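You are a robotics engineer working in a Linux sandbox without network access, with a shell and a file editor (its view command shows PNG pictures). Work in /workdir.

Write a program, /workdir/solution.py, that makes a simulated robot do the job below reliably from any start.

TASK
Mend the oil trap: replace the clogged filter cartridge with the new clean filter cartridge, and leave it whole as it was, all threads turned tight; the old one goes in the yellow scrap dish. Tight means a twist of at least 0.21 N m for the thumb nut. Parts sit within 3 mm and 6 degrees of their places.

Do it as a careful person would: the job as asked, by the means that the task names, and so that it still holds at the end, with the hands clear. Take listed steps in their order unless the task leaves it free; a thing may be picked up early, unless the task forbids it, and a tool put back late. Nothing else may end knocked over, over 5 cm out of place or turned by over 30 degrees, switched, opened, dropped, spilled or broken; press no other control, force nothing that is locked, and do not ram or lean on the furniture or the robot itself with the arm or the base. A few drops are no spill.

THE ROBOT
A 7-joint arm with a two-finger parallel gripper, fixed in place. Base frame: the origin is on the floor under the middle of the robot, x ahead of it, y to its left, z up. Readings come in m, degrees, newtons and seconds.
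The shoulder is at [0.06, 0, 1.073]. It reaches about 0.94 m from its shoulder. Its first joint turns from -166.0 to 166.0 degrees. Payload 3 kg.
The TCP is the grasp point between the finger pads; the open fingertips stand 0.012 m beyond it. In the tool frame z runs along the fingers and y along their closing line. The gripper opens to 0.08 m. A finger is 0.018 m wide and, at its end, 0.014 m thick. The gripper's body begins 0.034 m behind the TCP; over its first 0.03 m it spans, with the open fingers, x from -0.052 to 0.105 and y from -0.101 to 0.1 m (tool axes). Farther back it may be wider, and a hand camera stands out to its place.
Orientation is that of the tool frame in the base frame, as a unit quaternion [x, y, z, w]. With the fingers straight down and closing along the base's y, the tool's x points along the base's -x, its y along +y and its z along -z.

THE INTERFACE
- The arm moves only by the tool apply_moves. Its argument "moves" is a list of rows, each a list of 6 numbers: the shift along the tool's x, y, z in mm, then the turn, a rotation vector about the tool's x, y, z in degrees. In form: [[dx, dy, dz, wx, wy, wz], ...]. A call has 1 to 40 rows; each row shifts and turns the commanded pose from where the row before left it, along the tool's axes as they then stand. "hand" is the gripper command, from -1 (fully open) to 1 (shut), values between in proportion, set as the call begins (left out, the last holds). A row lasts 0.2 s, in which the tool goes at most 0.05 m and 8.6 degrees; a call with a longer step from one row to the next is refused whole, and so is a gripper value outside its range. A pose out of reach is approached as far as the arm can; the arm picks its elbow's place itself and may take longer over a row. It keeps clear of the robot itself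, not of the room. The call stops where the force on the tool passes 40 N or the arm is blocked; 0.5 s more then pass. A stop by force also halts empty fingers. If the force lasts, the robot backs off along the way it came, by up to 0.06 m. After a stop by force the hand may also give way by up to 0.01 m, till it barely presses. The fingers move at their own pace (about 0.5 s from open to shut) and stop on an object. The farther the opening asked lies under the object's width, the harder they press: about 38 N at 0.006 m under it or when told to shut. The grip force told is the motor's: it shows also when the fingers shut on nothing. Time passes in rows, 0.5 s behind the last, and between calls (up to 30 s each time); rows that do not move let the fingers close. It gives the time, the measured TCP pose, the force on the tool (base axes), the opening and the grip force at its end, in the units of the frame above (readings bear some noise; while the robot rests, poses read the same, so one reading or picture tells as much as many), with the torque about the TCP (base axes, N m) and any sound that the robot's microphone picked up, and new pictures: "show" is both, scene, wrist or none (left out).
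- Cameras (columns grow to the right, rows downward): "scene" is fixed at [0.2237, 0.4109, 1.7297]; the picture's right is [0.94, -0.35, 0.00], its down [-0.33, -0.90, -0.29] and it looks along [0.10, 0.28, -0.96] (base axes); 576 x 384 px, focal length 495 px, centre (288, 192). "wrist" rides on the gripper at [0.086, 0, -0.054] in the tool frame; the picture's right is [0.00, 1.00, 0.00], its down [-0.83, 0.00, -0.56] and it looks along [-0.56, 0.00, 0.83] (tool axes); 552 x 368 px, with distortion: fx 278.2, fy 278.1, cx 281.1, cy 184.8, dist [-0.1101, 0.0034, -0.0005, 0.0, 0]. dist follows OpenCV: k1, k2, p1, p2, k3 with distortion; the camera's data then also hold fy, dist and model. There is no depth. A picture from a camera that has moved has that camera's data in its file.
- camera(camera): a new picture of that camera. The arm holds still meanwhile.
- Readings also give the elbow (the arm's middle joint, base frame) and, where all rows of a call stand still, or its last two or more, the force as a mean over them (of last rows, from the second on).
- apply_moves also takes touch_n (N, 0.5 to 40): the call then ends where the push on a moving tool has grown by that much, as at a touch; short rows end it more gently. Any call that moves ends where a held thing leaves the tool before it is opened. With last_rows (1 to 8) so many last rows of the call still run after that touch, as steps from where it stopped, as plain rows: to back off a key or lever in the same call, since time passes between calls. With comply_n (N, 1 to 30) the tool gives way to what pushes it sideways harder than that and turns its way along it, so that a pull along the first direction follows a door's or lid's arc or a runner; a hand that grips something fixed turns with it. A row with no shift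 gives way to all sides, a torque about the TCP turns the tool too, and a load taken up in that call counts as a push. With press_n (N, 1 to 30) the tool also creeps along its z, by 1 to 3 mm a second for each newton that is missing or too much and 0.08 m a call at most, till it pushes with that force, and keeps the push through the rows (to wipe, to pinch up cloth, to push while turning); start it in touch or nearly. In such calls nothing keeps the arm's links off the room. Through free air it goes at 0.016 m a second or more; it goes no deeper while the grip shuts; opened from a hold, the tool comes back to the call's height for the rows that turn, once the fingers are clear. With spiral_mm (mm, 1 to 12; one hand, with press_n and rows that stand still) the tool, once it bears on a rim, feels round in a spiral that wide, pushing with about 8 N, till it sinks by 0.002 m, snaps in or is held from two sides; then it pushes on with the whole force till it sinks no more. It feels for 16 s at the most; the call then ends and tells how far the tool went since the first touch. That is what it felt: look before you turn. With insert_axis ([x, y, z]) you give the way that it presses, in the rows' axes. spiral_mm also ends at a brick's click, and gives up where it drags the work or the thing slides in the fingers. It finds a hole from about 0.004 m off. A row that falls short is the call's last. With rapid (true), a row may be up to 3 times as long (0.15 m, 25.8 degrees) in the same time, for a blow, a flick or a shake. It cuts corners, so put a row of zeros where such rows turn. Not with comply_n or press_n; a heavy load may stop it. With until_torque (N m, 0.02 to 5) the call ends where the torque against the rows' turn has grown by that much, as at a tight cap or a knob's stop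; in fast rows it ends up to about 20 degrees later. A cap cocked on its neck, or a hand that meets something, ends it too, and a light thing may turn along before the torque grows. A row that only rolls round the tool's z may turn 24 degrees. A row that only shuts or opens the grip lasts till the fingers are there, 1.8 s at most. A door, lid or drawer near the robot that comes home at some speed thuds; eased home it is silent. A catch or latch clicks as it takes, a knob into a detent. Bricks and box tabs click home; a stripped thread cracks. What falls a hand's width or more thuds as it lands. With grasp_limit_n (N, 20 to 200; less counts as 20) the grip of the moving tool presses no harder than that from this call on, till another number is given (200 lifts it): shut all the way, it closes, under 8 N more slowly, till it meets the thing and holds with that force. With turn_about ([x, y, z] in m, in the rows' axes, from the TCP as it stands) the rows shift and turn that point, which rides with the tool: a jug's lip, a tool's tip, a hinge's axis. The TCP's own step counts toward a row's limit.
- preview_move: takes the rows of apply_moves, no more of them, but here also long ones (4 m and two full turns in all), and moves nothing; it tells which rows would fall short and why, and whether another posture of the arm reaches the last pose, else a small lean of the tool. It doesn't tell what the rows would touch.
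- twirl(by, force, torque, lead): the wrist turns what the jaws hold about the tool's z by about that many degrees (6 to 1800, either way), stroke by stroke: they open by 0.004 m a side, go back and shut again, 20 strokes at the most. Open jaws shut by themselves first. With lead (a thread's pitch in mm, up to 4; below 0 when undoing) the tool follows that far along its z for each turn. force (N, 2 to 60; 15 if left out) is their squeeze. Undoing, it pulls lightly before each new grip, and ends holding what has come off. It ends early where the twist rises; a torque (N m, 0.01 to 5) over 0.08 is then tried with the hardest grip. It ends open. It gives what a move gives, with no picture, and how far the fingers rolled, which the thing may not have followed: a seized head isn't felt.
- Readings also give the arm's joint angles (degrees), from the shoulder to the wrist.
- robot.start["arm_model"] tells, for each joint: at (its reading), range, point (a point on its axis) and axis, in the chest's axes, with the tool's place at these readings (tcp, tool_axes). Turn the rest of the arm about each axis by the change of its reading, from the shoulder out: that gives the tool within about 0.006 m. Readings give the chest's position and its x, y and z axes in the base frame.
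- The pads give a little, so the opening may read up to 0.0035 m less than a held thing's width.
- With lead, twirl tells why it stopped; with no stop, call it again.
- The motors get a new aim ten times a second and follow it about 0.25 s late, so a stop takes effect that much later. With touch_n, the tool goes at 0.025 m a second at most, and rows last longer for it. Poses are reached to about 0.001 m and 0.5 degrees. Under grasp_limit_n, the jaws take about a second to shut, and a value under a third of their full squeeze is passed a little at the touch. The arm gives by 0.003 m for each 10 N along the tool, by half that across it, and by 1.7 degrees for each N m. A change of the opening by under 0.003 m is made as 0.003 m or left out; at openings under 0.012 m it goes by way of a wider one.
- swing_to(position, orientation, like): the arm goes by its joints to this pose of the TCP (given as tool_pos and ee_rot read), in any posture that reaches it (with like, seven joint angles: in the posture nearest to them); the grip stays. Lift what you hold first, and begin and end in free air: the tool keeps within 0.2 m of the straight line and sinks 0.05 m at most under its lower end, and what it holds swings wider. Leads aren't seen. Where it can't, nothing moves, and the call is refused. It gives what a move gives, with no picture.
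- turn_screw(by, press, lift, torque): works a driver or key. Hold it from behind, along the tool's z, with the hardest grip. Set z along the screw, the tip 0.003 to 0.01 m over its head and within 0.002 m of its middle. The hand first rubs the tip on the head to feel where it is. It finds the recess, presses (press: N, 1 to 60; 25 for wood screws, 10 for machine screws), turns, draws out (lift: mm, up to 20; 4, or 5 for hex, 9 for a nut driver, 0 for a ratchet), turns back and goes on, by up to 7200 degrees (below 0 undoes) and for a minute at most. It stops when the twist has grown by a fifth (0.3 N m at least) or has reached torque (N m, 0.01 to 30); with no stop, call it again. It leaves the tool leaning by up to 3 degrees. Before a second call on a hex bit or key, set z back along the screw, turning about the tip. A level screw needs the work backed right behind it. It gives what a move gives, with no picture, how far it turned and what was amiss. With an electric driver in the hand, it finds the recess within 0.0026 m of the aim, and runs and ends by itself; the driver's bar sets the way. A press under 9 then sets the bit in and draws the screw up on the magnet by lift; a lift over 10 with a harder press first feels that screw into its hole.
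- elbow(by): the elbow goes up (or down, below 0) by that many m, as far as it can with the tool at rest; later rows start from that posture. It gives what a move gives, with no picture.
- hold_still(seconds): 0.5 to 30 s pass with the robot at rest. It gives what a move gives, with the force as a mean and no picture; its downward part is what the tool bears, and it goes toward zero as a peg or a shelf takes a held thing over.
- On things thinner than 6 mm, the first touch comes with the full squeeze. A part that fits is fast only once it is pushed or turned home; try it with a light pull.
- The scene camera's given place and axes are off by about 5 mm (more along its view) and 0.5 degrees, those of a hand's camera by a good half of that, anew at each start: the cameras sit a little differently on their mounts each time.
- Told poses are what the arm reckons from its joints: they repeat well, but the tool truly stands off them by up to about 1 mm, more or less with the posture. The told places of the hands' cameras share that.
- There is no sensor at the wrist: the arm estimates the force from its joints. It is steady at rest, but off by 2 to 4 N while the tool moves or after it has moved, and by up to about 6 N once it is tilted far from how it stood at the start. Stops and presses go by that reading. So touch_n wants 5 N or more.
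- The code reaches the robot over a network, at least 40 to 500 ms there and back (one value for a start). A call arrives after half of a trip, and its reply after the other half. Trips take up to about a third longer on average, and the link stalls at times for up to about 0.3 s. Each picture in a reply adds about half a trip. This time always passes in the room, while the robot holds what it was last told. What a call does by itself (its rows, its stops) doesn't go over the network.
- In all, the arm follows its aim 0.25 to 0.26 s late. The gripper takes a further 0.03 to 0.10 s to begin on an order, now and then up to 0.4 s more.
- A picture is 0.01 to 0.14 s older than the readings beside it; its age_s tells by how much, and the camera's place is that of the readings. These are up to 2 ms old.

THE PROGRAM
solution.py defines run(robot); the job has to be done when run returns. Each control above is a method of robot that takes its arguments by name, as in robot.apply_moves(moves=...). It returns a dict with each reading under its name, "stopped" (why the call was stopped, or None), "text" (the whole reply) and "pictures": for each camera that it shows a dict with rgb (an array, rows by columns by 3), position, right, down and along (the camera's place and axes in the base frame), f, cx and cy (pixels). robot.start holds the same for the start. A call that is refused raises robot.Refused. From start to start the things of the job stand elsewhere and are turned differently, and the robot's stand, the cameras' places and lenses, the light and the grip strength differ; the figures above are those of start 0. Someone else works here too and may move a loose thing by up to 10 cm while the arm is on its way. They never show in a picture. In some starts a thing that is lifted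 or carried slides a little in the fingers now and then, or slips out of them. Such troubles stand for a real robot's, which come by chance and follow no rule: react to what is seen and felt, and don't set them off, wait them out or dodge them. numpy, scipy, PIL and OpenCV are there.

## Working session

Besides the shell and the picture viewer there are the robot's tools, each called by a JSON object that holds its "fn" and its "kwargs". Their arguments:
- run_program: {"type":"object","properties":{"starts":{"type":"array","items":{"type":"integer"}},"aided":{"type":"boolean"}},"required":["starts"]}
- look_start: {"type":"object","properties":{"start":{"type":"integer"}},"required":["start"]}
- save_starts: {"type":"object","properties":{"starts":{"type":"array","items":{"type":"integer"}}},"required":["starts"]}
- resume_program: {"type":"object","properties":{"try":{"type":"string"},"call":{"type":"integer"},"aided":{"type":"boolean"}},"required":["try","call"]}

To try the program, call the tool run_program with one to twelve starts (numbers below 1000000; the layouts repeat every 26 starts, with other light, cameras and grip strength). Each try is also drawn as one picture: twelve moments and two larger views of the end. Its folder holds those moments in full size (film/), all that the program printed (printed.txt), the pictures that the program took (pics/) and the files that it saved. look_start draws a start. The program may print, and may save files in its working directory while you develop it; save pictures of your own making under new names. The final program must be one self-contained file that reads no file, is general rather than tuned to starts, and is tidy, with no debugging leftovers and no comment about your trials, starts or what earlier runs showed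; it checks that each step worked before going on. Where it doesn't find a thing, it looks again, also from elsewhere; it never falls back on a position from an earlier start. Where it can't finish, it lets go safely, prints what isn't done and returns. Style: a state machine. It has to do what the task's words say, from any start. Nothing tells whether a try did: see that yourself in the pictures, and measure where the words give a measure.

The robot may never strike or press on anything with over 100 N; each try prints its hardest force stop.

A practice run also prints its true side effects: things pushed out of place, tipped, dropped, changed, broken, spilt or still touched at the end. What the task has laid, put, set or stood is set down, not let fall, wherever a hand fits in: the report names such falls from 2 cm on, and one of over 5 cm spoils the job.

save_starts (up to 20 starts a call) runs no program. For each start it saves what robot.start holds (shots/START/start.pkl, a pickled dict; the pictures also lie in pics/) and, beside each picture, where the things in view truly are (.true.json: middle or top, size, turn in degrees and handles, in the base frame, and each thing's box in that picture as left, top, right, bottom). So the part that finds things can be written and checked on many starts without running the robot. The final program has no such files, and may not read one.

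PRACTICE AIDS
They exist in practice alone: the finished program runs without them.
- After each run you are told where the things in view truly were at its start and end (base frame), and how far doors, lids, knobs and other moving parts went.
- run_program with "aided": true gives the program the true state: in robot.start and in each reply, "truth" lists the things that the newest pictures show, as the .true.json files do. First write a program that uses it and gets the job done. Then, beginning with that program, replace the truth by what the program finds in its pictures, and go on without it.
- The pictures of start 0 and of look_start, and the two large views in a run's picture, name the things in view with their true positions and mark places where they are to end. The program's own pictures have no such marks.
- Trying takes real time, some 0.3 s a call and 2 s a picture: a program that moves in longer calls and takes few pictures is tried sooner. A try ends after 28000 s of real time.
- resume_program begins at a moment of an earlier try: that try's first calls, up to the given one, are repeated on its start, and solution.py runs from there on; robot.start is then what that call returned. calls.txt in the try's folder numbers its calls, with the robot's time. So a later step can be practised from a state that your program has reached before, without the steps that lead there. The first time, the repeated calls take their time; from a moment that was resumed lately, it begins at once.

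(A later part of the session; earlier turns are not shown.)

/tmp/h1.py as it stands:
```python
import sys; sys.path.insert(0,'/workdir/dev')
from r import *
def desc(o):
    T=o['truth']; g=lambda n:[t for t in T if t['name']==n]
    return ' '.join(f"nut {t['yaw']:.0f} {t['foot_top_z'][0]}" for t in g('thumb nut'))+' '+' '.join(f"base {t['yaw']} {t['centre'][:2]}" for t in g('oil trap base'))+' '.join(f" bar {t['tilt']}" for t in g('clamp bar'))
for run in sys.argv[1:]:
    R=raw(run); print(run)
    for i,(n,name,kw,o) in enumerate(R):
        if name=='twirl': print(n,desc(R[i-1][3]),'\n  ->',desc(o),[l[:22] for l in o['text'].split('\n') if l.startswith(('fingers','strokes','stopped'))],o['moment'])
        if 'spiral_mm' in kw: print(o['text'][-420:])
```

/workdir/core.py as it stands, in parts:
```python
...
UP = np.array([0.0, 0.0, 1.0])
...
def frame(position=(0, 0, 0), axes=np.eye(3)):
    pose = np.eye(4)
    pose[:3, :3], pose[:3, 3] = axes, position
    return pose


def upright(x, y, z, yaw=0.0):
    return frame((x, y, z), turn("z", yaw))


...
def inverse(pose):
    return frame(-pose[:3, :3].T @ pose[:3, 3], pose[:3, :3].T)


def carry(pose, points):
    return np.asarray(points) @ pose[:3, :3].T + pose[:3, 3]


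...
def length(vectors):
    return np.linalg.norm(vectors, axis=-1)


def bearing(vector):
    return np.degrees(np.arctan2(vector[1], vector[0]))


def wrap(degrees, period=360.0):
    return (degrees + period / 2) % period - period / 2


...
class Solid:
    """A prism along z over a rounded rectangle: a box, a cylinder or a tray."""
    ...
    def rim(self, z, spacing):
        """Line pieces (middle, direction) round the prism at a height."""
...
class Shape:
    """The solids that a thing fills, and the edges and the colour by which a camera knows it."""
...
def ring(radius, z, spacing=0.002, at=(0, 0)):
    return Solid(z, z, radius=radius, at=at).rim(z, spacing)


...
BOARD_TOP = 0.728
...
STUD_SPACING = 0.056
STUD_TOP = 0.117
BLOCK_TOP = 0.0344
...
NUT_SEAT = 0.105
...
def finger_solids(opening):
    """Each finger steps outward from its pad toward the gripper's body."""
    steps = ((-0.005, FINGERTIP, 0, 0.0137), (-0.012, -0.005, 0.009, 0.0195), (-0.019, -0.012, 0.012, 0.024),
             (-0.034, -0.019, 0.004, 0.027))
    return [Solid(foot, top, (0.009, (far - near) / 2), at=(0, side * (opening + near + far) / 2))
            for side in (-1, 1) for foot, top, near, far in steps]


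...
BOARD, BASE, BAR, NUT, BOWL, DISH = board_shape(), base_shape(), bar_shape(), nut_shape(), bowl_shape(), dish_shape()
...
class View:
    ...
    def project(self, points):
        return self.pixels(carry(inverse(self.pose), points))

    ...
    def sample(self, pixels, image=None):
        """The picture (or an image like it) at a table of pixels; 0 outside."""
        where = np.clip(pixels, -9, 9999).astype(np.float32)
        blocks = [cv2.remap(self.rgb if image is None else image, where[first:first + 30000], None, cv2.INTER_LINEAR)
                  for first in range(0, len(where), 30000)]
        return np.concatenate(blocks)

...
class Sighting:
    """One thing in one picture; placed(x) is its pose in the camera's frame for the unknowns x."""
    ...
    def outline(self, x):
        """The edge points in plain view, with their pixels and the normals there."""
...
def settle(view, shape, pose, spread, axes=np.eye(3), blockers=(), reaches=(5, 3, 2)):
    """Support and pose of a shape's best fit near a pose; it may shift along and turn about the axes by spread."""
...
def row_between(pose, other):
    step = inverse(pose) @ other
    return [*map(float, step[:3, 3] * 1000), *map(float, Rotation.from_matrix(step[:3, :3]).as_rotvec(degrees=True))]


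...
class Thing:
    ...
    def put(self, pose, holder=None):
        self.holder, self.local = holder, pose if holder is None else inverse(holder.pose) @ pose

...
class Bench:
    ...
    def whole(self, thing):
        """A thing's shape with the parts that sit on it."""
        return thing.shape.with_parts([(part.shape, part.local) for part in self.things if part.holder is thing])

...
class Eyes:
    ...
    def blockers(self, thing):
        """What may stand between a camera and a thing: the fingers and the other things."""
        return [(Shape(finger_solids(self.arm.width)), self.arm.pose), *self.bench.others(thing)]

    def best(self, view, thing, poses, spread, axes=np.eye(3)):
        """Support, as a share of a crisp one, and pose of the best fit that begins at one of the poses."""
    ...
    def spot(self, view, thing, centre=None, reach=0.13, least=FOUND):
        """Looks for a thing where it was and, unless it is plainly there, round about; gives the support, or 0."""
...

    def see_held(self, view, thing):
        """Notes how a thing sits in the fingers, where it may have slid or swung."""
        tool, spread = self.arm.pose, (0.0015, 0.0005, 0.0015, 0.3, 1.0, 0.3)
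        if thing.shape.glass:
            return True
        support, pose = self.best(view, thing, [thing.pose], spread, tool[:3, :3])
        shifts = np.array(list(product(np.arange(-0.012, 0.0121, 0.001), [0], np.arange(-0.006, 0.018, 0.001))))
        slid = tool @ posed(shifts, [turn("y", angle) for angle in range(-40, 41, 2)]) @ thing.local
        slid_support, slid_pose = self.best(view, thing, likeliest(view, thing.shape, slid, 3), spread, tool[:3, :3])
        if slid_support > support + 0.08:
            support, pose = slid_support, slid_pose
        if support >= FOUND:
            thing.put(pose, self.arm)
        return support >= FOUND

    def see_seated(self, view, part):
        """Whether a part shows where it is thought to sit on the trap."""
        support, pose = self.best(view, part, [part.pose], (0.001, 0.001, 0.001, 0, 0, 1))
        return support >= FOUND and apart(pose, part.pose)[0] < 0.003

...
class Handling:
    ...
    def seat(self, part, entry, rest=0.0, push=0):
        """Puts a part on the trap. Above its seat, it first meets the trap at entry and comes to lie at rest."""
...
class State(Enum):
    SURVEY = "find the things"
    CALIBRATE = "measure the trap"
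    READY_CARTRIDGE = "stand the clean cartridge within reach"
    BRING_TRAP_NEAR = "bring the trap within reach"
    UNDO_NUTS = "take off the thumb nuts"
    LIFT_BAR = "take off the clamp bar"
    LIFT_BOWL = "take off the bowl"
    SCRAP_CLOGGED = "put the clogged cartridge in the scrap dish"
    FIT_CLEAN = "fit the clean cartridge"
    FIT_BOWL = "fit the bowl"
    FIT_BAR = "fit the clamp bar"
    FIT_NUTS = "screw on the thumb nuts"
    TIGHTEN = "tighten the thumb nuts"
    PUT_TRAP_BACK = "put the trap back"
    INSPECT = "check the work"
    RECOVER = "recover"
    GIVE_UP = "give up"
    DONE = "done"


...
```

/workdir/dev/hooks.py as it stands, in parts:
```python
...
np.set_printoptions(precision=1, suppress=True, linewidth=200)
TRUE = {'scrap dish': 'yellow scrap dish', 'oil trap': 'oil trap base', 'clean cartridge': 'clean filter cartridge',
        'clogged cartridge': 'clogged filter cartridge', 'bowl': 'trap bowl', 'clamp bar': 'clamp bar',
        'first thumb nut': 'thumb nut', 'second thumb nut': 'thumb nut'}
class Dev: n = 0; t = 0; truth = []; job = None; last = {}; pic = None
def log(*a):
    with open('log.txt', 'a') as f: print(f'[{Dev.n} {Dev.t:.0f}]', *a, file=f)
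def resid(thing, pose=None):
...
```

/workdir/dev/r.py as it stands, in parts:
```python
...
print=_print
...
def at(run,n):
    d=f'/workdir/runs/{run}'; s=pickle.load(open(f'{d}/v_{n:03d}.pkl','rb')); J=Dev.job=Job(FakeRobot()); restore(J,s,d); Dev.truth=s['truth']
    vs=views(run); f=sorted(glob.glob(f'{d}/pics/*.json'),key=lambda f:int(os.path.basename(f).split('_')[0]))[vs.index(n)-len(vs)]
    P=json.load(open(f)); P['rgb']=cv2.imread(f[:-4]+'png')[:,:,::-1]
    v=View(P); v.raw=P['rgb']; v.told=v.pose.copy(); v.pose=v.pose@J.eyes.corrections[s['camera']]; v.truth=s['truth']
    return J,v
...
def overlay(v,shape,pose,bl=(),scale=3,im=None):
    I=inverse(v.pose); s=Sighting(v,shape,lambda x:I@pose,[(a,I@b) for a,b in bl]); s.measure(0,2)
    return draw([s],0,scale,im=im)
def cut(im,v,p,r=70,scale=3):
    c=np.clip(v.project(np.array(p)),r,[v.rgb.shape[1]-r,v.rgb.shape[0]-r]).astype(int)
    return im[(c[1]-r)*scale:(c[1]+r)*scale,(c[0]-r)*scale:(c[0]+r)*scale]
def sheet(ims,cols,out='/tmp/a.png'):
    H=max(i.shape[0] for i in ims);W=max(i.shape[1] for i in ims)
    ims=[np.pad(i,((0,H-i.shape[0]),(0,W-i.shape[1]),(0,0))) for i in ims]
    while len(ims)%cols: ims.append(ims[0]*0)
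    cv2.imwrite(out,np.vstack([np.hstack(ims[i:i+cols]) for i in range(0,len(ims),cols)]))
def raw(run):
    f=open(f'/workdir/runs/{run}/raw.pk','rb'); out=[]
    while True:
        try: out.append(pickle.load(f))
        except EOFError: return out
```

```bash
cd /workdir && grep -n "left the tool\|!! TRUE\|PRINT" runs/021_start3/log.txt | cut -c1-330; echo; grep -n "!! TRUE\|PRINT" runs/021_start13/log.txt runs/021_start1/log.txt | cut -c1-200; python3 /tmp/h1.py 021_start8; python3 /tmp/h1.py 021_start3;  python3 /tmp/h1.py 021_start13
```

```text
142:[136 256] !! TRUE clamp bar in hand [-0.1 -0.4  3.1 -0.2] [0.453, 0.673, 0.734] 0 -30.0
251:[217 390] !! TRUE clamp bar in hand [  0.2   0.8 108.5  -0. ] [0.452, 0.673, 0.734] 0 -35.0
252:[217 390]   . apply 13 [-121.5  159.1 -140.7   -0.1   -0.2  -29.2] {} -> [452.9 673.5 851. ] F [1.3, 0.1, 0.3] w 0.0 ['stopped in row 4: the held thing left the tool; the commanded pose is now the measured one']
253:[217 390] PRINT Trying to fit the clamp bar: the arm did not get where it was sent (stopped in row 4: the held thing left the tool; the commanded pose is now the measured one).
459:[411 747] PRINT The oil trap is mended.
460:[411 747] PRINT calls 411 sim 747s real 1204s cpu 46s

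runs/021_start13/log.txt:426:[385 693] PRINT Trying to tighten the thumb nuts: the second thumb nut has not come tight.
runs/021_start13/log.txt:452:[410 789] PRINT Trying to tighten the thumb nuts: the second thumb nut has not come tight.
runs/021_start13/log.txt:496:[452 919] PRINT The oil trap is mended.
runs/021_start13/log.txt:497:[452 919] PRINT calls 452 sim 919s real 1649s cpu 47s
runs/021_start1/log.txt:171:[158 343] !! TRUE bowl at rest [-82.  -90.7  -4.    0. ] [0.565, 0.324, 0.761] 0 -90.0
runs/021_start1/log.txt:227:[200 431] PRINT Trying to fit the bowl: the fingers have missed the bowl.
runs/021_start1/log.txt:239:[209 451] PRINT Trying to fit the bowl: the fingers have missed the bowl.
runs/021_start1/log.txt:250:[217 471] PRINT Trying to fit the bowl: the fingers have missed the bowl.
runs/021_start1/log.txt:262:[226 492] PRINT Trying to fit the bowl: the fingers have missed the bowl.
runs/021_start1/log.txt:264:[226 492] PRINT Not done: fit the bowl; fit the clamp bar; screw on the thumb nuts; tighten the thumb nuts; put the trap back; check the work.
runs/021_start1/log.txt:265:[226 492] PRINT calls 226 sim 492s real 698s cpu 34s
021_start8
, 7.8]
mean force: [1.58, -0.3, 7.93]
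moment: [0.06, 0.04, 0.08]
width: 0.0565
grip_force: 20.9
joint angles: [47.0, 54.8, 31.6, 83.8, -32.9, 51.0, -80.3]
elbow: [0.232, 0.248, 1.198]
joints allow a turn about the tool's z of: [240.0, -140.0]
the tool went since the first touch: [-0.0016, -0.0001, -0.0008]
chest position: [0.0002, -0.0001, 1.0729]
chest axes: [[1.0, 0.0, 0.0], [0.0, 1.0, 0.0002], [0.0, -0.0002, 1.0]]
7.3, 74.8, -16.4, 56.1, 35.0]
elbow: [0.171, 0.2751, 1.2091]
joints allow a turn about the tool's z of: [100.0, -260.0]
the tool went since the first touch: [-0.0074, 0.0025, -0.0033]
chest position: [-0.0, 0.0004, 1.0729]
chest axes: [[1.0, 0.0002, 0.0001], [-0.0002, 1.0, -0.0003], [-0.0001, 0.0003, 1.0]]
stopped in row 3: it sank and bears again, or is held from two sides; the commanded pose is now the measured one
372 nut 48 0.833 nut 104 0.833 base -46.0 [0.283, 0.682] bar 0 
  -> nut 43 0.833 nut 101 0.833 base -49.0 [0.284, 0.683] bar 0 ['fingers rolled: 400.0', 'strokes: 5'] [0.02, 0.16, -0.05]
385 nut 43 0.833 nut 101 0.833 base -49.0 [0.284, 0.683] bar 0 
  -> nut 37 0.833 nut 101 0.833 base -49.0 [0.284, 0.683] bar 0 ['fingers rolled: 243.0', 'strokes: 5', 'stopped: the twist at '] [0.11, 0.21, 0.05]
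397 nut 37 0.833 nut 101 0.833 base -49.0 [0.284, 0.683] bar 0 
  -> nut 37 0.833 nut 101 0.833 base -49.0 [0.284, 0.683] bar 0 ['fingers rolled: 21.0', 'strokes: 2', 'stopped: the twist at '] [0.09, -0.03, -0.04]
409 nut 37 0.833 nut 101 0.833 base -49.0 [0.284, 0.683] bar 0 
  -> nut 37 0.833 nut 101 0.833 base -49.0 [0.284, 0.683] bar 0 ['fingers rolled: 1.0', 'strokes: 2', 'stopped: the twist at '] [0.01, 0.14, -0.02]
021_start3
385 nut 109 0.834 nut 173 0.833 base 1.0 [0.287, 0.557] bar 0 
  -> nut -141 0.833 nut 173 0.833 base 0.0 [0.287, 0.556] bar 0 ['fingers rolled: 210.0', 'strokes: 4', 'stopped: the twist at '] [0.15, -0.03, 0.02]
397 nut -141 0.833 nut 173 0.833 base 0.0 [0.287, 0.556] bar 0 
  -> nut -141 0.833 nut 166 0.833 base 0.0 [0.287, 0.556] bar 0 ['fingers rolled: 36.0', 'strokes: 2', 'stopped: the twist at '] [0.12, -0.17, -0.04]
409 nut -141 0.833 nut 166 0.833 base 0.0 [0.287, 0.556] bar 0 
  -> nut -143 0.833 nut 166 0.833 base 0.0 [0.287, 0.557] bar 0 ['fingers rolled: 63.0', 'strokes: 3', 'stopped: the twist at '] [0.37, -0.13, -0.05]
021_start13
372 nut -173 0.833 nut -36 0.833 base -8.0 [0.456, 0.603] bar 0 
  -> nut 56 0.833 nut -35 0.833 base -8.0 [0.456, 0.603] bar 0 ['fingers rolled: 129.0', 'strokes: 3', 'stopped: the twist at '] [0.0, 0.22, 0.01]
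384 nut 56 0.833 nut -35 0.833 base -8.0 [0.456, 0.603] bar 0 
  -> nut 55 0.833 nut -169 0.833 base -9.0 [0.456, 0.603] bar 0 ['fingers rolled: 400.0', 'strokes: 3'] [-0.03, 0.12, 0.06]
397 nut 55 0.833 nut -169 0.833 base -9.0 [0.456, 0.603] bar 0 
  -> nut 52 0.833 nut -172 0.833 base -12.0 [0.457, 0.603] bar 0 ['fingers rolled: 190.0', 'strokes: 4', 'stopped: the twist at '] [0.11, 0.07, -0.11]
409 nut 52 0.833 nut -172 0.833 base -12.0 [0.457, 0.603] bar 0 
  -> nut 51 0.833 nut -177 0.833 base -13.0 [0.457, 0.602] bar 0 ['fingers rolled: 400.0', 'strokes: 6'] [0.13, 0.21, 0.04]
423 nut 51 0.833 nut -177 0.833 base -13.0 [0.457, 0.602] bar 0 
  -> nut 51 0.833 nut -178 0.833 base -14.0 [0.457, 0.602] bar 0 ['fingers rolled: 80.0', 'strokes: 4', 'stopped: the twist at '] [0.06, -0.01, -0.06]
435 nut 51 0.833 nut -178 0.833 base -14.0 [0.457, 0.602] bar 0 
  -> nut 50 0.833 nut 177 0.833 base -14.0 [0.457, 0.602] bar 0 ['fingers rolled: 235.0', 'strokes: 6', 'stopped: the twist at '] [0.05, 0.04, -0.03]
450 nut 50 0.833 nut 177 0.833 base -14.0 [0.457, 0.602] bar 0 
  -> nut 50 0.833 nut 177 0.833 base -14.0 [0.457, 0.602] bar 0 ['fingers rolled: 21.0', 'strokes: 2', 'stopped: the twist at '] [-0.1, 0.06, 0.07]
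```

```bash
cd /workdir && cat > /tmp/k2.py <<'E'
import sys; sys.path.insert(0,'dev')
from r import *
for run in sys.argv[1:]:
    R=raw(run)
    print(run, sorted({round(o['grip_force']) for n,name,kw,o in R if 'grip_force' in o}))
    for n,name,kw,o in R:
        if name=='twirl': print('  ',n,[l[:110] for l in o['text'].split('\n') if l.split(':')[0] in('fingers rolled','strokes','stopped','sound','time_s')])
E
python3 /tmp/k2.py 021_start8 021_start3 021_start13 021_start1; W=200 dev/lg 021_start13 360 400 all | cut -c1-190 | tail -32
```

```text
021_start8 [0, 20, 21, 22, 34, 35, 36]
   372 ['time_s: 711.6', 'fingers rolled: 400.0', 'strokes: 5']
   385 ['time_s: 763.8', 'fingers rolled: 243.0', 'strokes: 5', 'stopped: the twist at the wrist rose to the torque asked for']
   397 ['time_s: 791.7', 'fingers rolled: 21.0', 'strokes: 2', 'stopped: the twist at the wrist rose to the torque asked for']
   409 ['time_s: 819.1', 'fingers rolled: 1.0', 'strokes: 2', 'stopped: the twist at the wrist rose to the torque asked for']
021_start3 [0, 21, 22, 23, 24, 26, 34, 35, 36]
   385 ['time_s: 686.6', 'fingers rolled: 210.0', 'strokes: 4', 'stopped: the twist at the wrist rose to the torque asked for']
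   397 ['time_s: 712.2', 'fingers rolled: 36.0', 'strokes: 2', 'stopped: the twist at the wrist rose to the torque asked for']
   409 ['time_s: 743.5', 'fingers rolled: 63.0', 'strokes: 3', 'stopped: the twist at the wrist rose to the torque asked for']
021_start13 [0, 20, 21, 22, 24, 34, 35, 36]
   372 ['time_s: 651.8', 'fingers rolled: 129.0', 'strokes: 3', 'stopped: the twist at the wrist rose to the torque asked for']
   384 ['time_s: 691.8', 'fingers rolled: 400.0', 'strokes: 3']
   397 ['time_s: 732.9', 'fingers rolled: 190.0', 'strokes: 4', 'stopped: the twist at the wrist rose to the torque asked for']
   409 ['time_s: 787.9', 'fingers rolled: 400.0', 'strokes: 6']
   423 ['time_s: 827.1', 'fingers rolled: 80.0', 'strokes: 4', 'stopped: the twist at the wrist rose to the torque asked for']
   435 ['time_s: 885.4', 'fingers rolled: 235.0', 'strokes: 6', 'stopped: the twist at the wrist rose to the torque asked for']
   450 ['time_s: 914.3', 'fingers rolled: 21.0', 'strokes: 2', 'stopped: the twist at the wrist rose to the torque asked for']
021_start1 [0, 19, 22, 23, 24, 36, 37, 38]
[371 636] . apply 1 [ 0.1 0. -0.2 0. 0. -0. ] {} -> [400.2 611.9 847.8] F [1.7, 0.4, 1.3] w 0.0398
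[371 636] gauge first nut height 0.47 err [-0.7 0.3 -0.1] yaw -173.0
[372 652] . twirl 0 {'by': 400, 'lead': 1.25, 'torque': 0.35, 'force': 15} -> [400.4 610.6 847.1] F [2.4, 0.9, 0.0] w 0.0436 ['fingers rolled: 129.0', 'strokes: 3', 'stopped: the twist at th
[373 653] . apply 1 [0. 0. 0. 0. 0. 0.] {'hand': -0.18, gl: 200} -> [400.4 610.6 847.1] F [2.3, 0.8, -0.1] w 0.0465
[374 654] . apply 1 [0. 0. 0. 0. 0. 0.] {'hand': -0.18, gl: 200} -> [400.4 610.6 847.1] F [2.2, 0.8, 0.0] w 0.0465
[375 658] . apply 16 [-75.1 -63. -32.7 -0.1 0.3 101.1] {} -> [511.1 595.5 880.2] F [1.6, 0.2, 0.5] w 0.0465
[376 658] spot oil trap 1.02 [1.02] err [-0.3 0.8 -0.5] dyaw 0.0
[377 658] . apply 1 [ 0.1 0.3 0. -0. -0. -0. ] {} -> [511.2 595.4 880.3] F [1.7, 0.3, 0.0] w 0.0465
[378 661] . apply 8 [ 0. -0. 32. 0. 0. 0.] {'touch_n': 11} -> [511.4 595.6 848.3] F [2.1, -0.2, 0.9] w 0.0465
[379 662] . apply 2 [ 0. 0. 0. 0. 0. -0.] {'hand': 0.0, gl: 200} -> [511.4 595.6 848.3] F [2.0, -0.1, 0.9] w 0.0395
[381 664] . apply 10 [ 0. 0. 0. 0. 0. -195.] {'hand': 0.0, gl: 200} -> [511.2 595.9 847.9] F [2.0, -1.7, 1.0] w 0.0395
[383 666] . apply 1 [ 0.3 -0.1 0.2 -0. -0. -0. ] {} -> [511.7 595.9 847.8] F [1.8, -1.6, 1.2] w 0.0395
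[383 666] gauge second nut height 0.09 err [-0.5 0.1 -0.1] yaw -35.0
[384 692] . twirl 0 {'by': 400, 'lead': 1.25, 'torque': 0.35, 'force': 15} -> [512.3 593.4 846.6] F [2.1, 0.5, 0.5] w 0.0419 ['fingers rolled: 400.0', 'strokes: 3']
[385 693] . apply 1 [0. 0. 0. 0. 0. 0.] {'hand': -0.18, gl: 200} -> [512.3 593.4 846.7] F [2.0, 0.4, 0.4] w 0.0469
[385 693] PRINT Trying to tighten the nuts: the second thumb nut has not come tight.
[385 693] ===== RECOVER
[386 695] . apply 8 [ 0.1 -0.1 -33.4 0. 0. 0. ] {'touch_n': 22} -> [512.1 593. 880.7] F [2.0, 0.0, -1.1] w 0.0469
[386 695] ===== TIGHTEN
[387 696] . apply 1 [0. 0. 0. 0. 0. 0.] {'hand': -0.18, gl: 200} -> [512.1 593. 880.5] F [2.0, 0.0, -1.1] w 0.0469
[388 697] . apply 4 [101.7 -46.5 0.4 -0. -0.2 -31.5] {} -> [401.5 611.7 880.1] F [2.0, -0.8, 1.1] w 0.0469
[389 697] spot oil trap 0.96 [0.96] err [-0.8 0.1 -0.5] dyaw -0.1
[390 698] . apply 1 [ 0.7 0.2 0. 0. 0. -0. ] {} -> [400.1 612.8 880. ] F [1.3, -0.3, 0.8] w 0.0469
[391 700] . apply 8 [ 0. 0. 32.6 0. 0. -0. ] {'touch_n': 11} -> [400.5 612.2 847. ] F [0.7, -0.4, 1.4] w 0.0469
[392 702] . apply 2 [ 0. 0. 0. 0. 0. -0.1] {'hand': 0.0, gl: 200} -> [400.5 612.2 847. ] F [0.7, -0.4, 1.5] w 0.0399
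[394 704] . apply 10 [ 0. 0. 0. 0. 0. -195.] {'hand': 0.0, gl: 200} -> [400.7 611.7 847.2] F [1.6, 0.6, 0.9] w 0.0399
[396 705] . apply 1 [ 0.7 0.1 0.1 -0. -0. 0. ] {} -> [400.7 611.7 847.1] F [1.1, 0.5, 1.0] w 0.0399
[396 705] gauge first nut height -0.10 err [-0.4 -0.1 0.3] yaw 55.0
[397 733] . twirl 0 {'by': 400, 'lead': 1.25, 'torque': 0.35, 'force': 15} -> [400.1 615.7 846.1] F [1.5, 0.5, -0.3] w 0.0434 ['fingers rolled: 190.0', 'strokes: 4', 'stopped: the twist at t
[398 734] . apply 1 [0. 0. 0. 0. 0. 0.] {'hand': -0.18, gl: 200} -> [400.1 615.7 846.1] F [1.6, 0.6, -0.3] w 0.0475
[399 735] . apply 1 [0. 0. 0. 0. 0. 0.] {'hand': -0.18, gl: 200} -> [400.1 615.7 846.1] F [1.5, 0.5, -0.3] w 0.0475
[400 737] . apply 7 [-112.9 12.3 -33. -0.1 0.7 7.9] {} -> [511.1 594.6 880.8] F [1.0, 1.0, 0.1] w 0.0475
```

```bash
cd /workdir && cat > /tmp/k3.py <<'E'
import sys; sys.path.insert(0,'dev')
from r import *
ims=[]
for run,ns in (('021_start8',(234,237,303,306)),):
  for n in ns:
    J,v=at(run,n); b=J.bench
    im=cv2.resize(v.raw[:,:,::-1].copy(),None,fx=3,fy=3,interpolation=cv2.INTER_CUBIC)
    nut=J.handling.held
    p=carry(b.trap.pose,nut.seat[:3,3]+UP*0.012)
    ims.append(cut(im,v,p,60))
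sheet(ims,4)
E
python3 /tmp/k3.py
```

```text
(no output)
```

View /tmp/a.png

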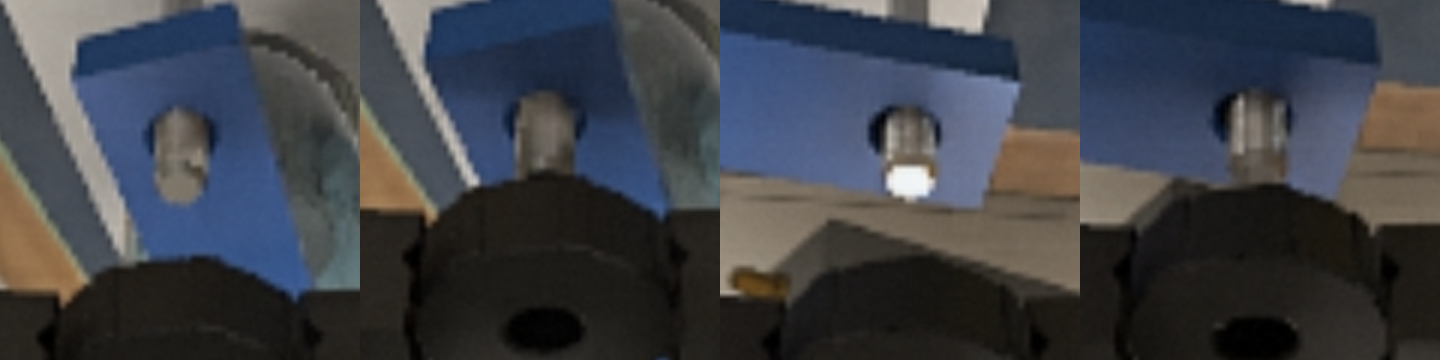

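```bash
cd /workdir && cat > /tmp/k4.py <<'E'
import sys,re; sys.path.insert(0,'dev')
from r import *
def stud_shape():
    rod=Solid(0.001,STUD_TOP-NUT_SEAT-0.001,radius=0.004); tip=Solid(rod.top,rod.top+0.001,radius=0.0033)
    return Shape([rod,tip],[tip.rim(tip.top,0.0008)],[rod],crisp=1)
STUD=stud_shape()
ims=[]
for run in ('021_start8','021_start3','021_start13'):
  L=open(f'runs/{run}/log.txt').read().split('\n'); i=[k for k,l in enumerate(L) if 'FIT_NUTS' in l][0]
  ns=[int(re.match(r'\[(\d+)',l)[1]) for l in L[i:] if 'see_held' in l]
  for n in ns:
    J,v=at(run,n); b=J.bench; nut=J.handling.held
    J.eyes.see_held(v,nut); J.eyes.spot(v,b.trap)
    pose=b.trap.pose@frame((*nut.seat[:2,3],NUT_SEAT))
    bl=[(Shape(finger_solids(J.arm.width)),J.arm.pose),(nut.shape,nut.pose)]
    s,p=settle(v,STUD,pose,(0.002,0.002,0,0,0,0),blockers=bl,reaches=(6,4,2,2))
    t=[t for t in Dev.truth if t['name']=='oil trap base'][0]
    tp=min((upright(*t['centre'][:2],0,t['yaw'])@frame((sd*STUD_SPACING,0,0)) for sd in(-1,1)),key=lambda q:length((q-pose)[:2,3]))
    T=J.arm.pose[:2,:2].T
    print(run,n,'sup %.2f'%s,'trap-model err',T@(pose-tp)[:2,3]*1e3,'stud err',T@(p-tp)[:2,3]*1e3,'|',resid(nut)[-70:-25])
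    ims.append(cut(overlay(v,STUD,p,bl,scale=5),v,p[:3,3]+0.006*UP,25,5))
sheet(ims,6)
E
python3 /tmp/k4.py
```

```text
021_start8 234 sup 0.49 trap-model err [-1.41 -0.88] stud err [-1.05 -0.95] | .2/0 yaw -169.0 tool-err [-1.18 -0.67  0.44] 
021_start8 237 sup 0.67 trap-model err [-1.3  -0.61] stud err [-1.8  -0.72] | .4/0 yaw -169.0 tool-err [-1.66 -0.32  0.  ] 
021_start8 303 sup 0.72 trap-model err [-2.05 -0.04] stud err [-1.6   0.01] |  0.3/0 yaw -3.0 tool-err [-1.33 -0.13 -0.07] 
021_start8 306 sup 0.22 trap-model err [-2.13 -0.94] stud err [-2.17 -0.52] |  0.2/0 yaw -3.0 tool-err [-0.84 -0.22 -0.4 ] 
021_start3 246 sup 0.52 trap-model err [0.   0.56] stud err [0.99 0.42] | 0.2/0 yaw 178.0 tool-err [-0.53  0.44  0.25] 
021_start3 249 sup 0.45 trap-model err [-0.55 -0.04] stud err [-0.82  0.  ] | 0.4/1 yaw 179.0 tool-err [-0.21  0.56  0.47] 
021_start3 319 sup 0.72 trap-model err [-0.27 -0.38] stud err [-0.71 -0.36] | .3/0 yaw -120.0 tool-err [-0.65 -0.45  0.51] 
021_start3 322 sup 0.49 trap-model err [-0.62 -0.2 ] stud err [-1.73 -0.19] | .8/0 yaw -120.0 tool-err [-0.53 -0.05 -0.13] 
021_start13 241 sup 0.67 trap-model err [-0.23 -0.58] stud err [-0.74 -0.56] | .3/0 yaw -170.0 tool-err [ 0.2  -0.24  0.17] 
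021_start13 244 sup 0.35 trap-model err [-0.31  0.03] stud err [-0.97 -0.04] | t 0.3/0 yaw -170.0 tool-err [0.1  0.29 0.39] 
021_start13 306 sup 0.67 trap-model err [-0.48  0.16] stud err [-0.24  0.21] | 0.3/0 yaw 115.0 tool-err [-0.27  0.5   0.2 ] 
021_start13 309 sup 0.47 trap-model err [-0.81  0.47] stud err [-0.99  0.33] | 0.2/0 yaw 115.0 tool-err [-0.41 -0.22 -0.07] 
```

View /tmp/a.png

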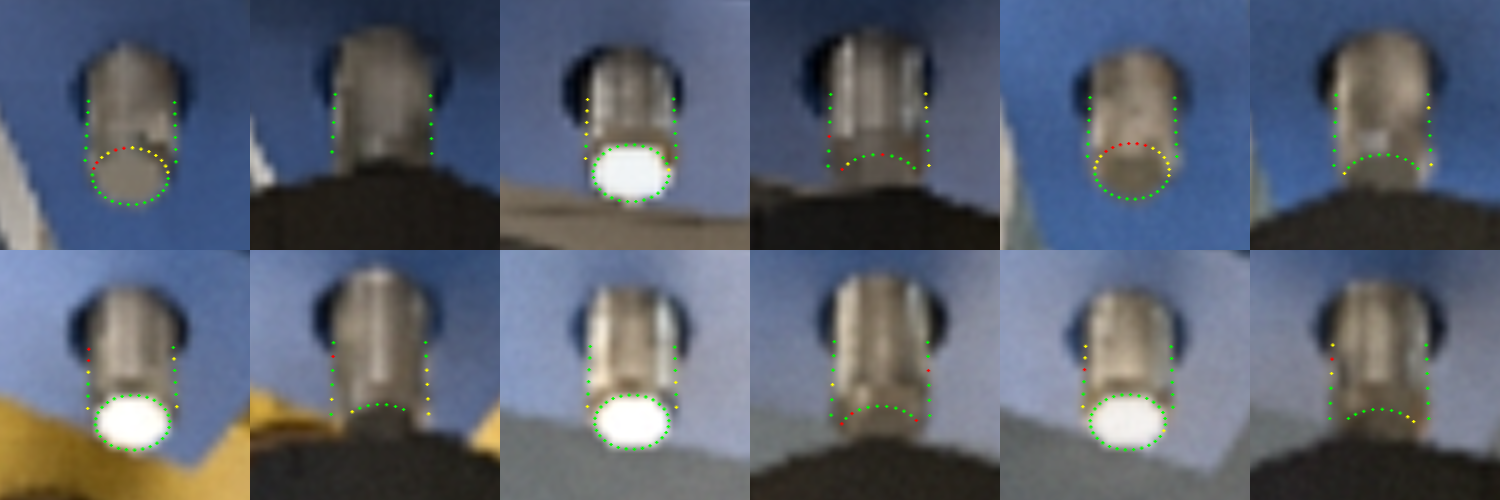

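```bash
cd /workdir && cat > /tmp/k5.py <<'E'
import sys,re; sys.path.insert(0,'dev')
from r import *
for run in ('021_start8','021_start3','021_start13'):
  L=open(f'runs/{run}/log.txt').read().split('\n'); i=[k for k,l in enumerate(L) if 'FIT_NUTS' in l][0]
  n0=[int(re.match(r'\[(\d+)',l)[1]) for l in L[:i] if 'see_seated' in l][-1]
  J,v=at(run,n0); b=J.bench
  for it in range(4):
    J.eyes.spot(v,b.trap); s,p=J.eyes.best(v,b.bar,[b.bar.pose],(0.001,0.001,0,0,0,1)); b.bar.put(p,b.trap)
    print(run,n0,resid(b.trap),np.array(row_between(b.bar.seat,b.bar.local)))
  local=b.bar.local
  ns=[int(re.match(r'\[(\d+)',l)[1]) for l in L[i:] if 'see_held' in l]
  for n in ns:
    J,v=at(run,n); b=J.bench; nut=J.handling.held; out=[]
    J.eyes.see_held(v,nut)
    tn=min([t for t in Dev.truth if t['name']=='thumb nut'],key=lambda t:length(nut.middle-t['centre'])); ne=(nut.middle-tn['centre'])[:2]
    for loc in (b.bar.seat,local):
      b.bar.local=loc; s=J.eyes.spot(v,b.trap)
      pose=b.trap.pose@frame((*nut.seat[:2,3],NUT_SEAT))
      t=[t for t in Dev.truth if t['name']=='oil trap base'][0]
      tp=min((upright(*t['centre'][:2],0,t['yaw'])@frame((sd*STUD_SPACING,0,0)) for sd in(-1,1)),key=lambda q:length((q-pose)[:2,3]))
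      T=J.arm.pose[:2,:2].T; out+=['%.2f'%s,T@((pose-tp)[:2,3]-ne)*1e3,resid(b.trap)[-9:]]
    print('   ',n,*out)
E
python3 /tmp/k5.py
```

```text
021_start8 223 err [ 0.35  0.55 -0.5 ] tilt 0.0/0 dyaw 0.0 [-0.85 -0.03  0.   -0.    0.    0.02]
021_start8 223 err [ 0.37  0.56 -0.5 ] tilt 0.0/0 dyaw 0.0 [-0.84 -0.05  0.   -0.    0.    0.04]
021_start8 223 err [ 0.38  0.58 -0.5 ] tilt 0.0/0 dyaw 0.0 [-0.83 -0.07  0.   -0.    0.    0.06]
021_start8 223 err [ 0.38  0.59 -0.5 ] tilt 0.0/0 dyaw -0.0 [-0.83 -0.08  0.   -0.    0.    0.07]
    234 0.95 [-0.23 -0.21]  dyaw 0.1 0.96 [ 0.42 -0.39]  dyaw 0.0
    237 0.92 [ 0.36 -0.29]  dyaw 0.0 0.93 [ 0.98 -0.49] dyaw -0.0
    303 0.90 [-0.72  0.09] dyaw -1.4 0.87 [-0.92  0.37] dyaw -1.4
    306 0.87 [-1.29 -0.72] dyaw -1.3 0.84 [-1.46 -0.72] dyaw -1.4
021_start3 238 err [-0.59 -0.42 -0.5 ] tilt 0.0/0 dyaw 0.1 [-0.07  0.01 -0.    0.   -0.    0.04]
021_start3 238 err [-0.54 -0.43 -0.5 ] tilt 0.0/0 dyaw 0.1 [-0.13  0.01 -0.    0.   -0.    0.08]
021_start3 238 err [-0.48 -0.43 -0.5 ] tilt 0.0/0 dyaw 0.1 [-0.18  0.01 -0.    0.   -0.    0.11]
021_start3 238 err [-0.43 -0.44 -0.5 ] tilt 0.0/0 dyaw 0.1 [-0.24  0.02 -0.    0.   -0.    0.13]
    246 0.99 [0.53 0.12]  dyaw 0.1 1.01 [0.76 0.18]  dyaw 0.0
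    249 0.94 [-0.34 -0.61]  dyaw 0.2 0.95 [-0.05 -0.55]  dyaw 0.1
    319 0.95 [0.39 0.07] dyaw -0.7 0.94 [ 0.38 -0.09] dyaw -0.9
    322 0.99 [-0.1  -0.15] dyaw -0.7 0.98 [-0.13 -0.29] dyaw -0.9
021_start13 231 err [ 0.07  0.28 -0.5 ] tilt 0.0/0 dyaw -0.1 [ 0.06  0.06  0.   -0.   -0.   -0.03]
021_start13 231 err [ 0.03  0.23 -0.5 ] tilt 0.0/0 dyaw -0.1 [ 0.09  0.11  0.   -0.   -0.   -0.07]
021_start13 231 err [ 0.01  0.18 -0.5 ] tilt 0.0/0 dyaw -0.1 [ 0.1   0.16  0.   -0.   -0.   -0.11]
021_start13 231 err [-0.    0.14 -0.5 ] tilt 0.0/0 dyaw -0.0 [ 0.11  0.2   0.   -0.   -0.   -0.14]
    241 1.04 [-0.43 -0.33] dyaw -0.2 1.05 [-0.38 -0.26] dyaw -0.0
    244 1.00 [-0.41 -0.26] dyaw -0.1 1.01 [-0.36 -0.2 ] dyaw -0.0
    306 0.94 [-0.21 -0.35] dyaw -0.1 0.95 [ 0.11 -0.16]  dyaw 0.1
    309 0.98 [-0.4   0.69] dyaw -0.1 0.99 [-0.13  0.9 ]  dyaw 0.0
```

```bash
cd /workdir && cat > /tmp/k6.py <<'E'
import sys,re; sys.path.insert(0,'dev')
from r import *
tips=[ring(0.0033,STUD_TOP,0.0007,(s*STUD_SPACING,0)) for s in(-1,1)]
rods=[Solid(NUT_SEAT,STUD_TOP-0.001,radius=0.004,at=(s*STUD_SPACING,0)) for s in(-1,1)]
L0=list(BASE.lines); BL=list(BAR.lines)
res={}
for run in ('021_start8','021_start3','021_start13','021_start1'):
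  L=open(f'runs/{run}/log.txt').read().split('\n')
  st=None; ns=[]
  for l in L:
    if '=====' in l: st=l.split()[-1]
    if 'spot oil trap' in l and st not in('SURVEY','CALIBRATE'): ns.append((int(re.match(r'\[(\d+)',l)[1]),st))
  for n,st in ns:
    J,v=at(run,n); b=J.bench; out=[]
    if J.handling.held: J.eyes.see_held(v,J.handling.held)
    t=[t for t in Dev.truth if t['name']=='oil trap base'][0]; T=upright(*t['centre'][:2],BOARD_TOP,t['yaw'])
    p0=b.trap.pose
    for k,(tip,bar,fl) in enumerate(((0,1,0),(1,1,0),(1,0,0),(1,0,1))):
      BASE.lines=L0+tips*tip; BAR.lines=BL*bar; BASE.flanks=rods*fl
      s,p=J.eyes.best(v,b.trap,[p0],(0.003,0.003,0,0,0,2))
      e=np.r_[(p-T)[:2,3]*1e3,wrap(bearing(p[:3,0])-t['yaw'],180)]
      res.setdefault((st,k),[]).append(np.r_[e,s])
    BAR.lines=BL
for st in dict.fromkeys(k[0] for k in res):
  print(st.ljust(14),len(res[st,0]),*[np.r_[np.sqrt((np.array(res[st,k])[:,:2]**2).sum(1).mean()),np.sqrt((np.array(res[st,k])[:,2]**2).mean()),np.array(res[st,k])[:,3].min()] for k in range(4)])
E
python3 /tmp/k6.py
```

```text
UNDO_NUTS      8 [1.12 0.44 0.86] [1.13 0.44 0.86] [1.04 0.38 0.83] [1.04 0.37 0.83]
LIFT_BAR       4 [0.69 0.2  1.02] [0.67 0.19 0.93] [0.7  0.22 0.89] [0.71 0.21 0.89]
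LIFT_BOWL      4 [0.83 0.28 1.17] [0.81 0.3  0.87] [0.81 0.3  0.87] [0.8  0.29 0.85]
SCRAP_CLOGGED  4 [0.72 0.22 1.12] [0.7  0.24 0.99] [0.7  0.24 0.99] [0.68 0.25 0.99]
FIT_CLEAN      12 [0.75 0.23 1.05] [0.76 0.28 0.73] [0.76 0.28 0.73] [0.75 0.28 0.72]
FIT_BOWL       9 [0.48 0.15 1.14] [0.47 0.17 0.69] [0.47 0.17 0.69] [0.46 0.16 0.7 ]
FIT_BAR        9 [0.72 0.09 1.01] [0.72 0.1  0.94] [0.71 0.07 0.92] [0.71 0.07 0.92]
FIT_NUTS       24 [1.82 1.61 0.16] [1.82 1.61 0.16] [1.8  1.6  0.09] [1.8  1.6  0.09]
TIGHTEN        14 [0.81 0.51 0.69] [0.81 0.51 0.69] [0.69 0.47 0.84] [0.69 0.47 0.84]
```

```bash
cd /workdir && cat > /tmp/k7.py <<'E'
import sys,re; sys.path.insert(0,'dev')
from r import *
ims=[]
for n in (303,):
    J,v=at('021_start8',n); b=J.bench
    J.eyes.see_held(v,J.handling.held); J.eyes.spot(v,b.trap); print(resid(b.trap),[t for t in Dev.truth if t['name'] in('oil trap base','clamp bar')])
    ims.append(overlay(v,b.whole(b.trap),b.trap.pose,J.eyes.blockers(b.trap),scale=2))
sheet(ims,1)
E
python3 /tmp/k7.py
```

```text
err [ 0.31  0.71 -0.5 ] tilt 0.0/0 dyaw -1.4 [{'name': 'oil trap base', 'centre': [0.287, 0.675, 0.787], 'size': [0.202, 0.092, 0.117], 'yaw': -51.0, 'tilt': 0, 'foot_top_z': [0.728, 0.845]}, {'name': 'clamp bar', 'centre': [0.288, 0.674, 0.827], 'size': [0.142, 0.026, 0.012], 'yaw': -51.0, 'tilt': 1, 'foot_top_z': [0.82, 0.835]}]
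```

View /tmp/a.png

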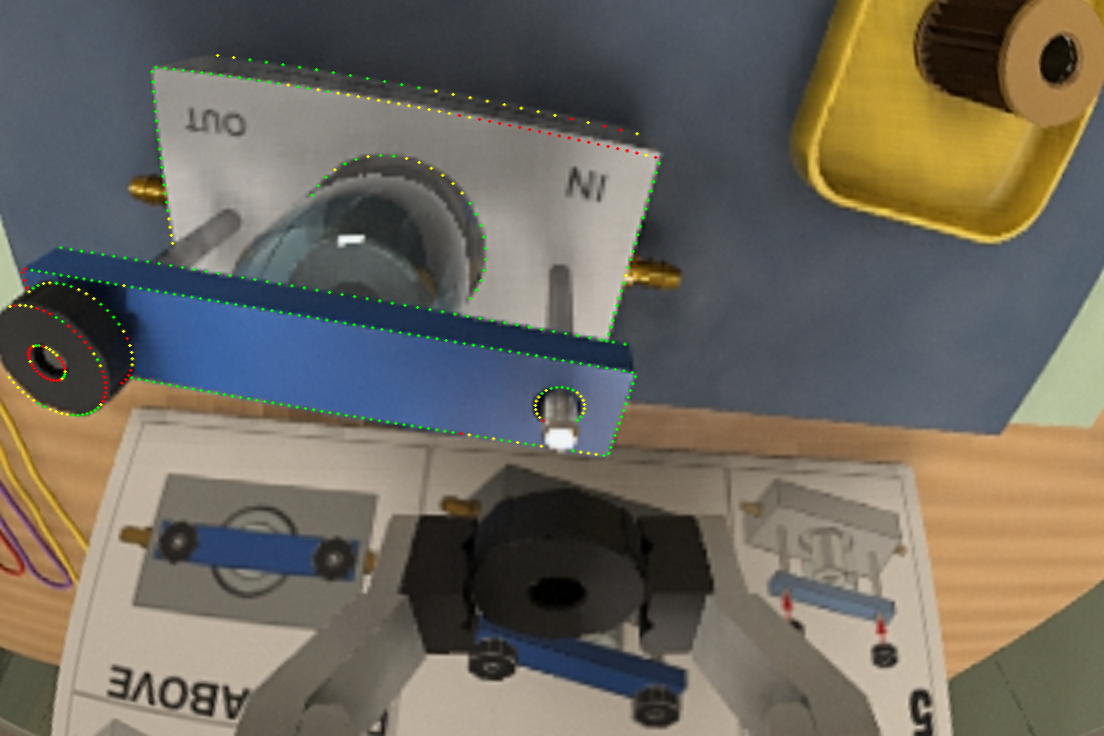

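```bash
cd /workdir && cat > /tmp/k8.py <<'E'
import sys,re; sys.path.insert(0,'dev')
from r import *
tips=[ring(0.0033,STUD_TOP,0.001,(s*STUD_SPACING,0)) for s in(-1,1)]
rods=[Solid(BLOCK_TOP,STUD_TOP-0.001,radius=0.004,at=(s*STUD_SPACING,0)) for s in(-1,1)]
L0=list(BASE.lines); BL=list(BAR.lines); A=[]
for run in ('021_start8','021_start3','021_start13'):
  L=open(f'runs/{run}/log.txt').read().split('\n'); i=[k for k,l in enumerate(L) if 'FIT_NUTS' in l][0]
  ns=[int(re.match(r'\[(\d+)',l)[1]) for l in L[i:] if 'see_held' in l]
  for n in ns:
    J,v=at(run,n); b=J.bench; nut=J.handling.held; out=[]
    J.eyes.see_held(v,nut)
    tn=min([t for t in Dev.truth if t['name']=='thumb nut'],key=lambda t:length(nut.middle-t['centre'])); ne=(nut.middle-tn['centre'])[:2]
    for k,(tip,bar,fl) in enumerate(((0,1,0),(0,0,0),(1,0,0),(1,0,1))):
      BASE.lines=L0+tips*tip; BAR.lines=BL*bar; BASE.flanks=rods*fl
      s,p=J.eyes.best(v,b.trap,[b.trap.pose],(0.003,0.003,0,0,0,2))
      pose=p@frame((*nut.seat[:2,3],NUT_SEAT))
      t=[t for t in Dev.truth if t['name']=='oil trap base'][0]
      tp=min((upright(*t['centre'][:2],0,t['yaw'])@frame((sd*STUD_SPACING,0,0)) for sd in(-1,1)),key=lambda q:length((q-pose)[:2,3]))
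      T=J.arm.pose[:2,:2].T; out+=[np.r_[s,T@((pose-tp)[:2,3]-ne)*1e3,wrap(bearing(p[:3,0])-t['yaw'],180)]]
    BAR.lines=BL; A.append(out)
    print(n,*[o.round(1) for o in out])
print(np.sqrt((np.array(A)**2).mean(0)))
E
python3 /tmp/k8.py
```

```text
234 [ 1.  -0.2 -0.2  0.1] [ 1.1  0.4 -0.3  0. ] [ 0.9  0.3 -0.3  0.1] [ 0.9  0.3 -0.3  0.1]
237 [ 0.9  0.4 -0.3  0. ] [ 1.1  0.9 -0.4  0. ] [ 1.   0.9 -0.4  0.1] [ 1.   0.9 -0.4  0.1]
303 [ 0.9 -0.7  0.1 -1.4] [ 0.9  0.4  0.8 -0.7] [ 0.9  0.4  0.7 -0.8] [ 0.9  0.3  0.6 -0.8]
306 [ 0.9 -1.3 -0.7 -1.3] [ 0.9 -0.1 -0.2 -0.7] [ 0.8 -0.1 -0.2 -0.7] [ 0.9 -0.1 -0.3 -0.7]
246 [1.  0.5 0.1 0.1] [1.1 1.4 0.1 0. ] [0.9 1.5 0.1 0. ] [ 0.9  1.4 -0.   0.1]
249 [ 0.9 -0.3 -0.6  0.2] [ 1.1  0.7 -0.7  0.1] [ 1.   0.7 -0.7  0.1] [ 0.9  0.7 -0.7  0.1]
319 [ 1.   0.4  0.1 -0.7] [ 0.9  0.1  0.1 -0.7] [ 0.9  0.   0.1 -0.7] [ 0.9  0.   0.1 -0.7]
322 [ 1.  -0.1 -0.1 -0.7] [ 0.9 -0.2 -0.1 -0.6] [ 0.9 -0.2 -0.1 -0.6] [ 0.9 -0.3 -0.2 -0.6]
241 [ 1.  -0.4 -0.3 -0.2] [ 1.1 -0.2 -0.3  0.1] [ 1.  -0.3 -0.2  0.2] [ 0.9 -0.3 -0.2  0.1]
244 [ 1.  -0.4 -0.3 -0.1] [ 1.1 -0.2 -0.3  0.2] [ 1.  -0.2 -0.3  0.2] [ 0.9 -0.2 -0.3  0.1]
306 [ 0.9 -0.2 -0.3 -0.1] [ 0.9  0.5 -0.1 -0.1] [ 0.9  0.4 -0.1 -0.2] [ 0.9  0.3 -0.2 -0.2]
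309 [ 1.  -0.4  0.7 -0.1] [ 1.   0.2  1.1 -0. ] [ 0.9  0.2  1.1 -0. ] [ 0.9  0.1  0.8 -0.1]
[[0.96 0.54 0.39 0.63]
 [1.02 0.59 0.48 0.4 ]
 [0.93 0.59 0.48 0.42]
 [0.91 0.57 0.42 0.42]]
```

```bash
cd /workdir && cat > /tmp/k9.py <<'E'
import sys,re; sys.path.insert(0,'dev')
from r import *
ims=[]
for run in ('021_start8','021_start3','021_start13','021_start1'):
  L=open(f'runs/{run}/log.txt').read().split('\n')
  ns=[int(re.match(r'\[(\d+)',l)[1]) for l in L if 'spot bowl' in l][:2]
  for n in ns:
    J,v=at(run,n); b=J.bench; t=[t for t in Dev.truth if t['name']=='trap bowl'][0]
    T=frame(np.array(t['centre'])-BOWL.middle)
    s,p=J.eyes.best(v,b.bowl,[T],(0.003,0.003,0,0,0,0))
    I=inverse(v.pose); sg=Sighting(v,BOWL,lambda x:I@p,[(a,I@c) for a,c in J.eyes.blockers(b.bowl)]); pts,ways,px,nm=sg.outline(0)
    c=v.project(carry(p,BOWL.middle)); nm=nm*np.sign(((px-c)*nm).sum(1))[:,None]
    out=[]
    for d in (3,7):
      a,o=(np.log(v.sample((px+k*d*nm)[None])[0]+6) for k in(-1,1)); r=a-o
      out+=[np.median(r,0),np.percentile(r[:,1]-r[:,0],[25,50,75])]
    print(run,n,'%.2f'%s,(p-T)[:2,3]*1e3,*out)
    ims.append(cut(cv2.resize(v.raw[:,:,::-1].copy(),None,fx=2,fy=2,interpolation=cv2.INTER_CUBIC),v,carry(p,BOWL.middle),80,2))
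sheet(ims,4)
E
python3 /tmp/k9.py
```

```text
021_start8 149 0.90 [0.   0.08] [ 0.03  0.03 -0.04] [-0.04  0.01  0.04] [-0.03 -0.06 -0.12] [-0.01  0.03  0.06]
021_start8 189 0.73 [0.1  0.77] [ 0.03  0.03 -0.03] [-0.04  0.    0.03] [-0.04 -0.03 -0.07] [0.   0.03 0.06]
021_start3 156 1.29 [-0.05  0.55] [-0.21 -0.15 -0.22] [-0.06  0.02  0.06] [-0.28 -0.27 -0.19] [0.04 0.06 0.08]
021_start3 194 1.57 [-0.29  0.64] [-0.25 -0.22 -0.25] [-0.05  0.02  0.11] [-0.36 -0.27 -0.26] [0.05 0.08 0.17]
021_start13 158 1.05 [-0.47 -0.01] [-0.07 -0.1  -0.15] [-0.02  0.01  0.02] [-0.15 -0.11 -0.18] [0.01 0.04 0.06]
021_start13 199 1.16 [-0.24  0.07] [-0.11 -0.13 -0.19] [-0.03  0.01  0.03] [-0.14 -0.1  -0.14] [-0.02  0.04  0.07]
021_start1 157 0.66 [-0.57 -0.99] [ 0.01  0.02 -0.02] [-0.05 -0.    0.03] [-0.03 -0.01 -0.02] [-0.02  0.02  0.05]
021_start1 196 0.87 [ 0.39 -1.16] [0.03 0.1  0.12] [0.03 0.06 0.07] [-2.44 -2.48 -2.52] [-0.04 -0.04 -0.04]
```

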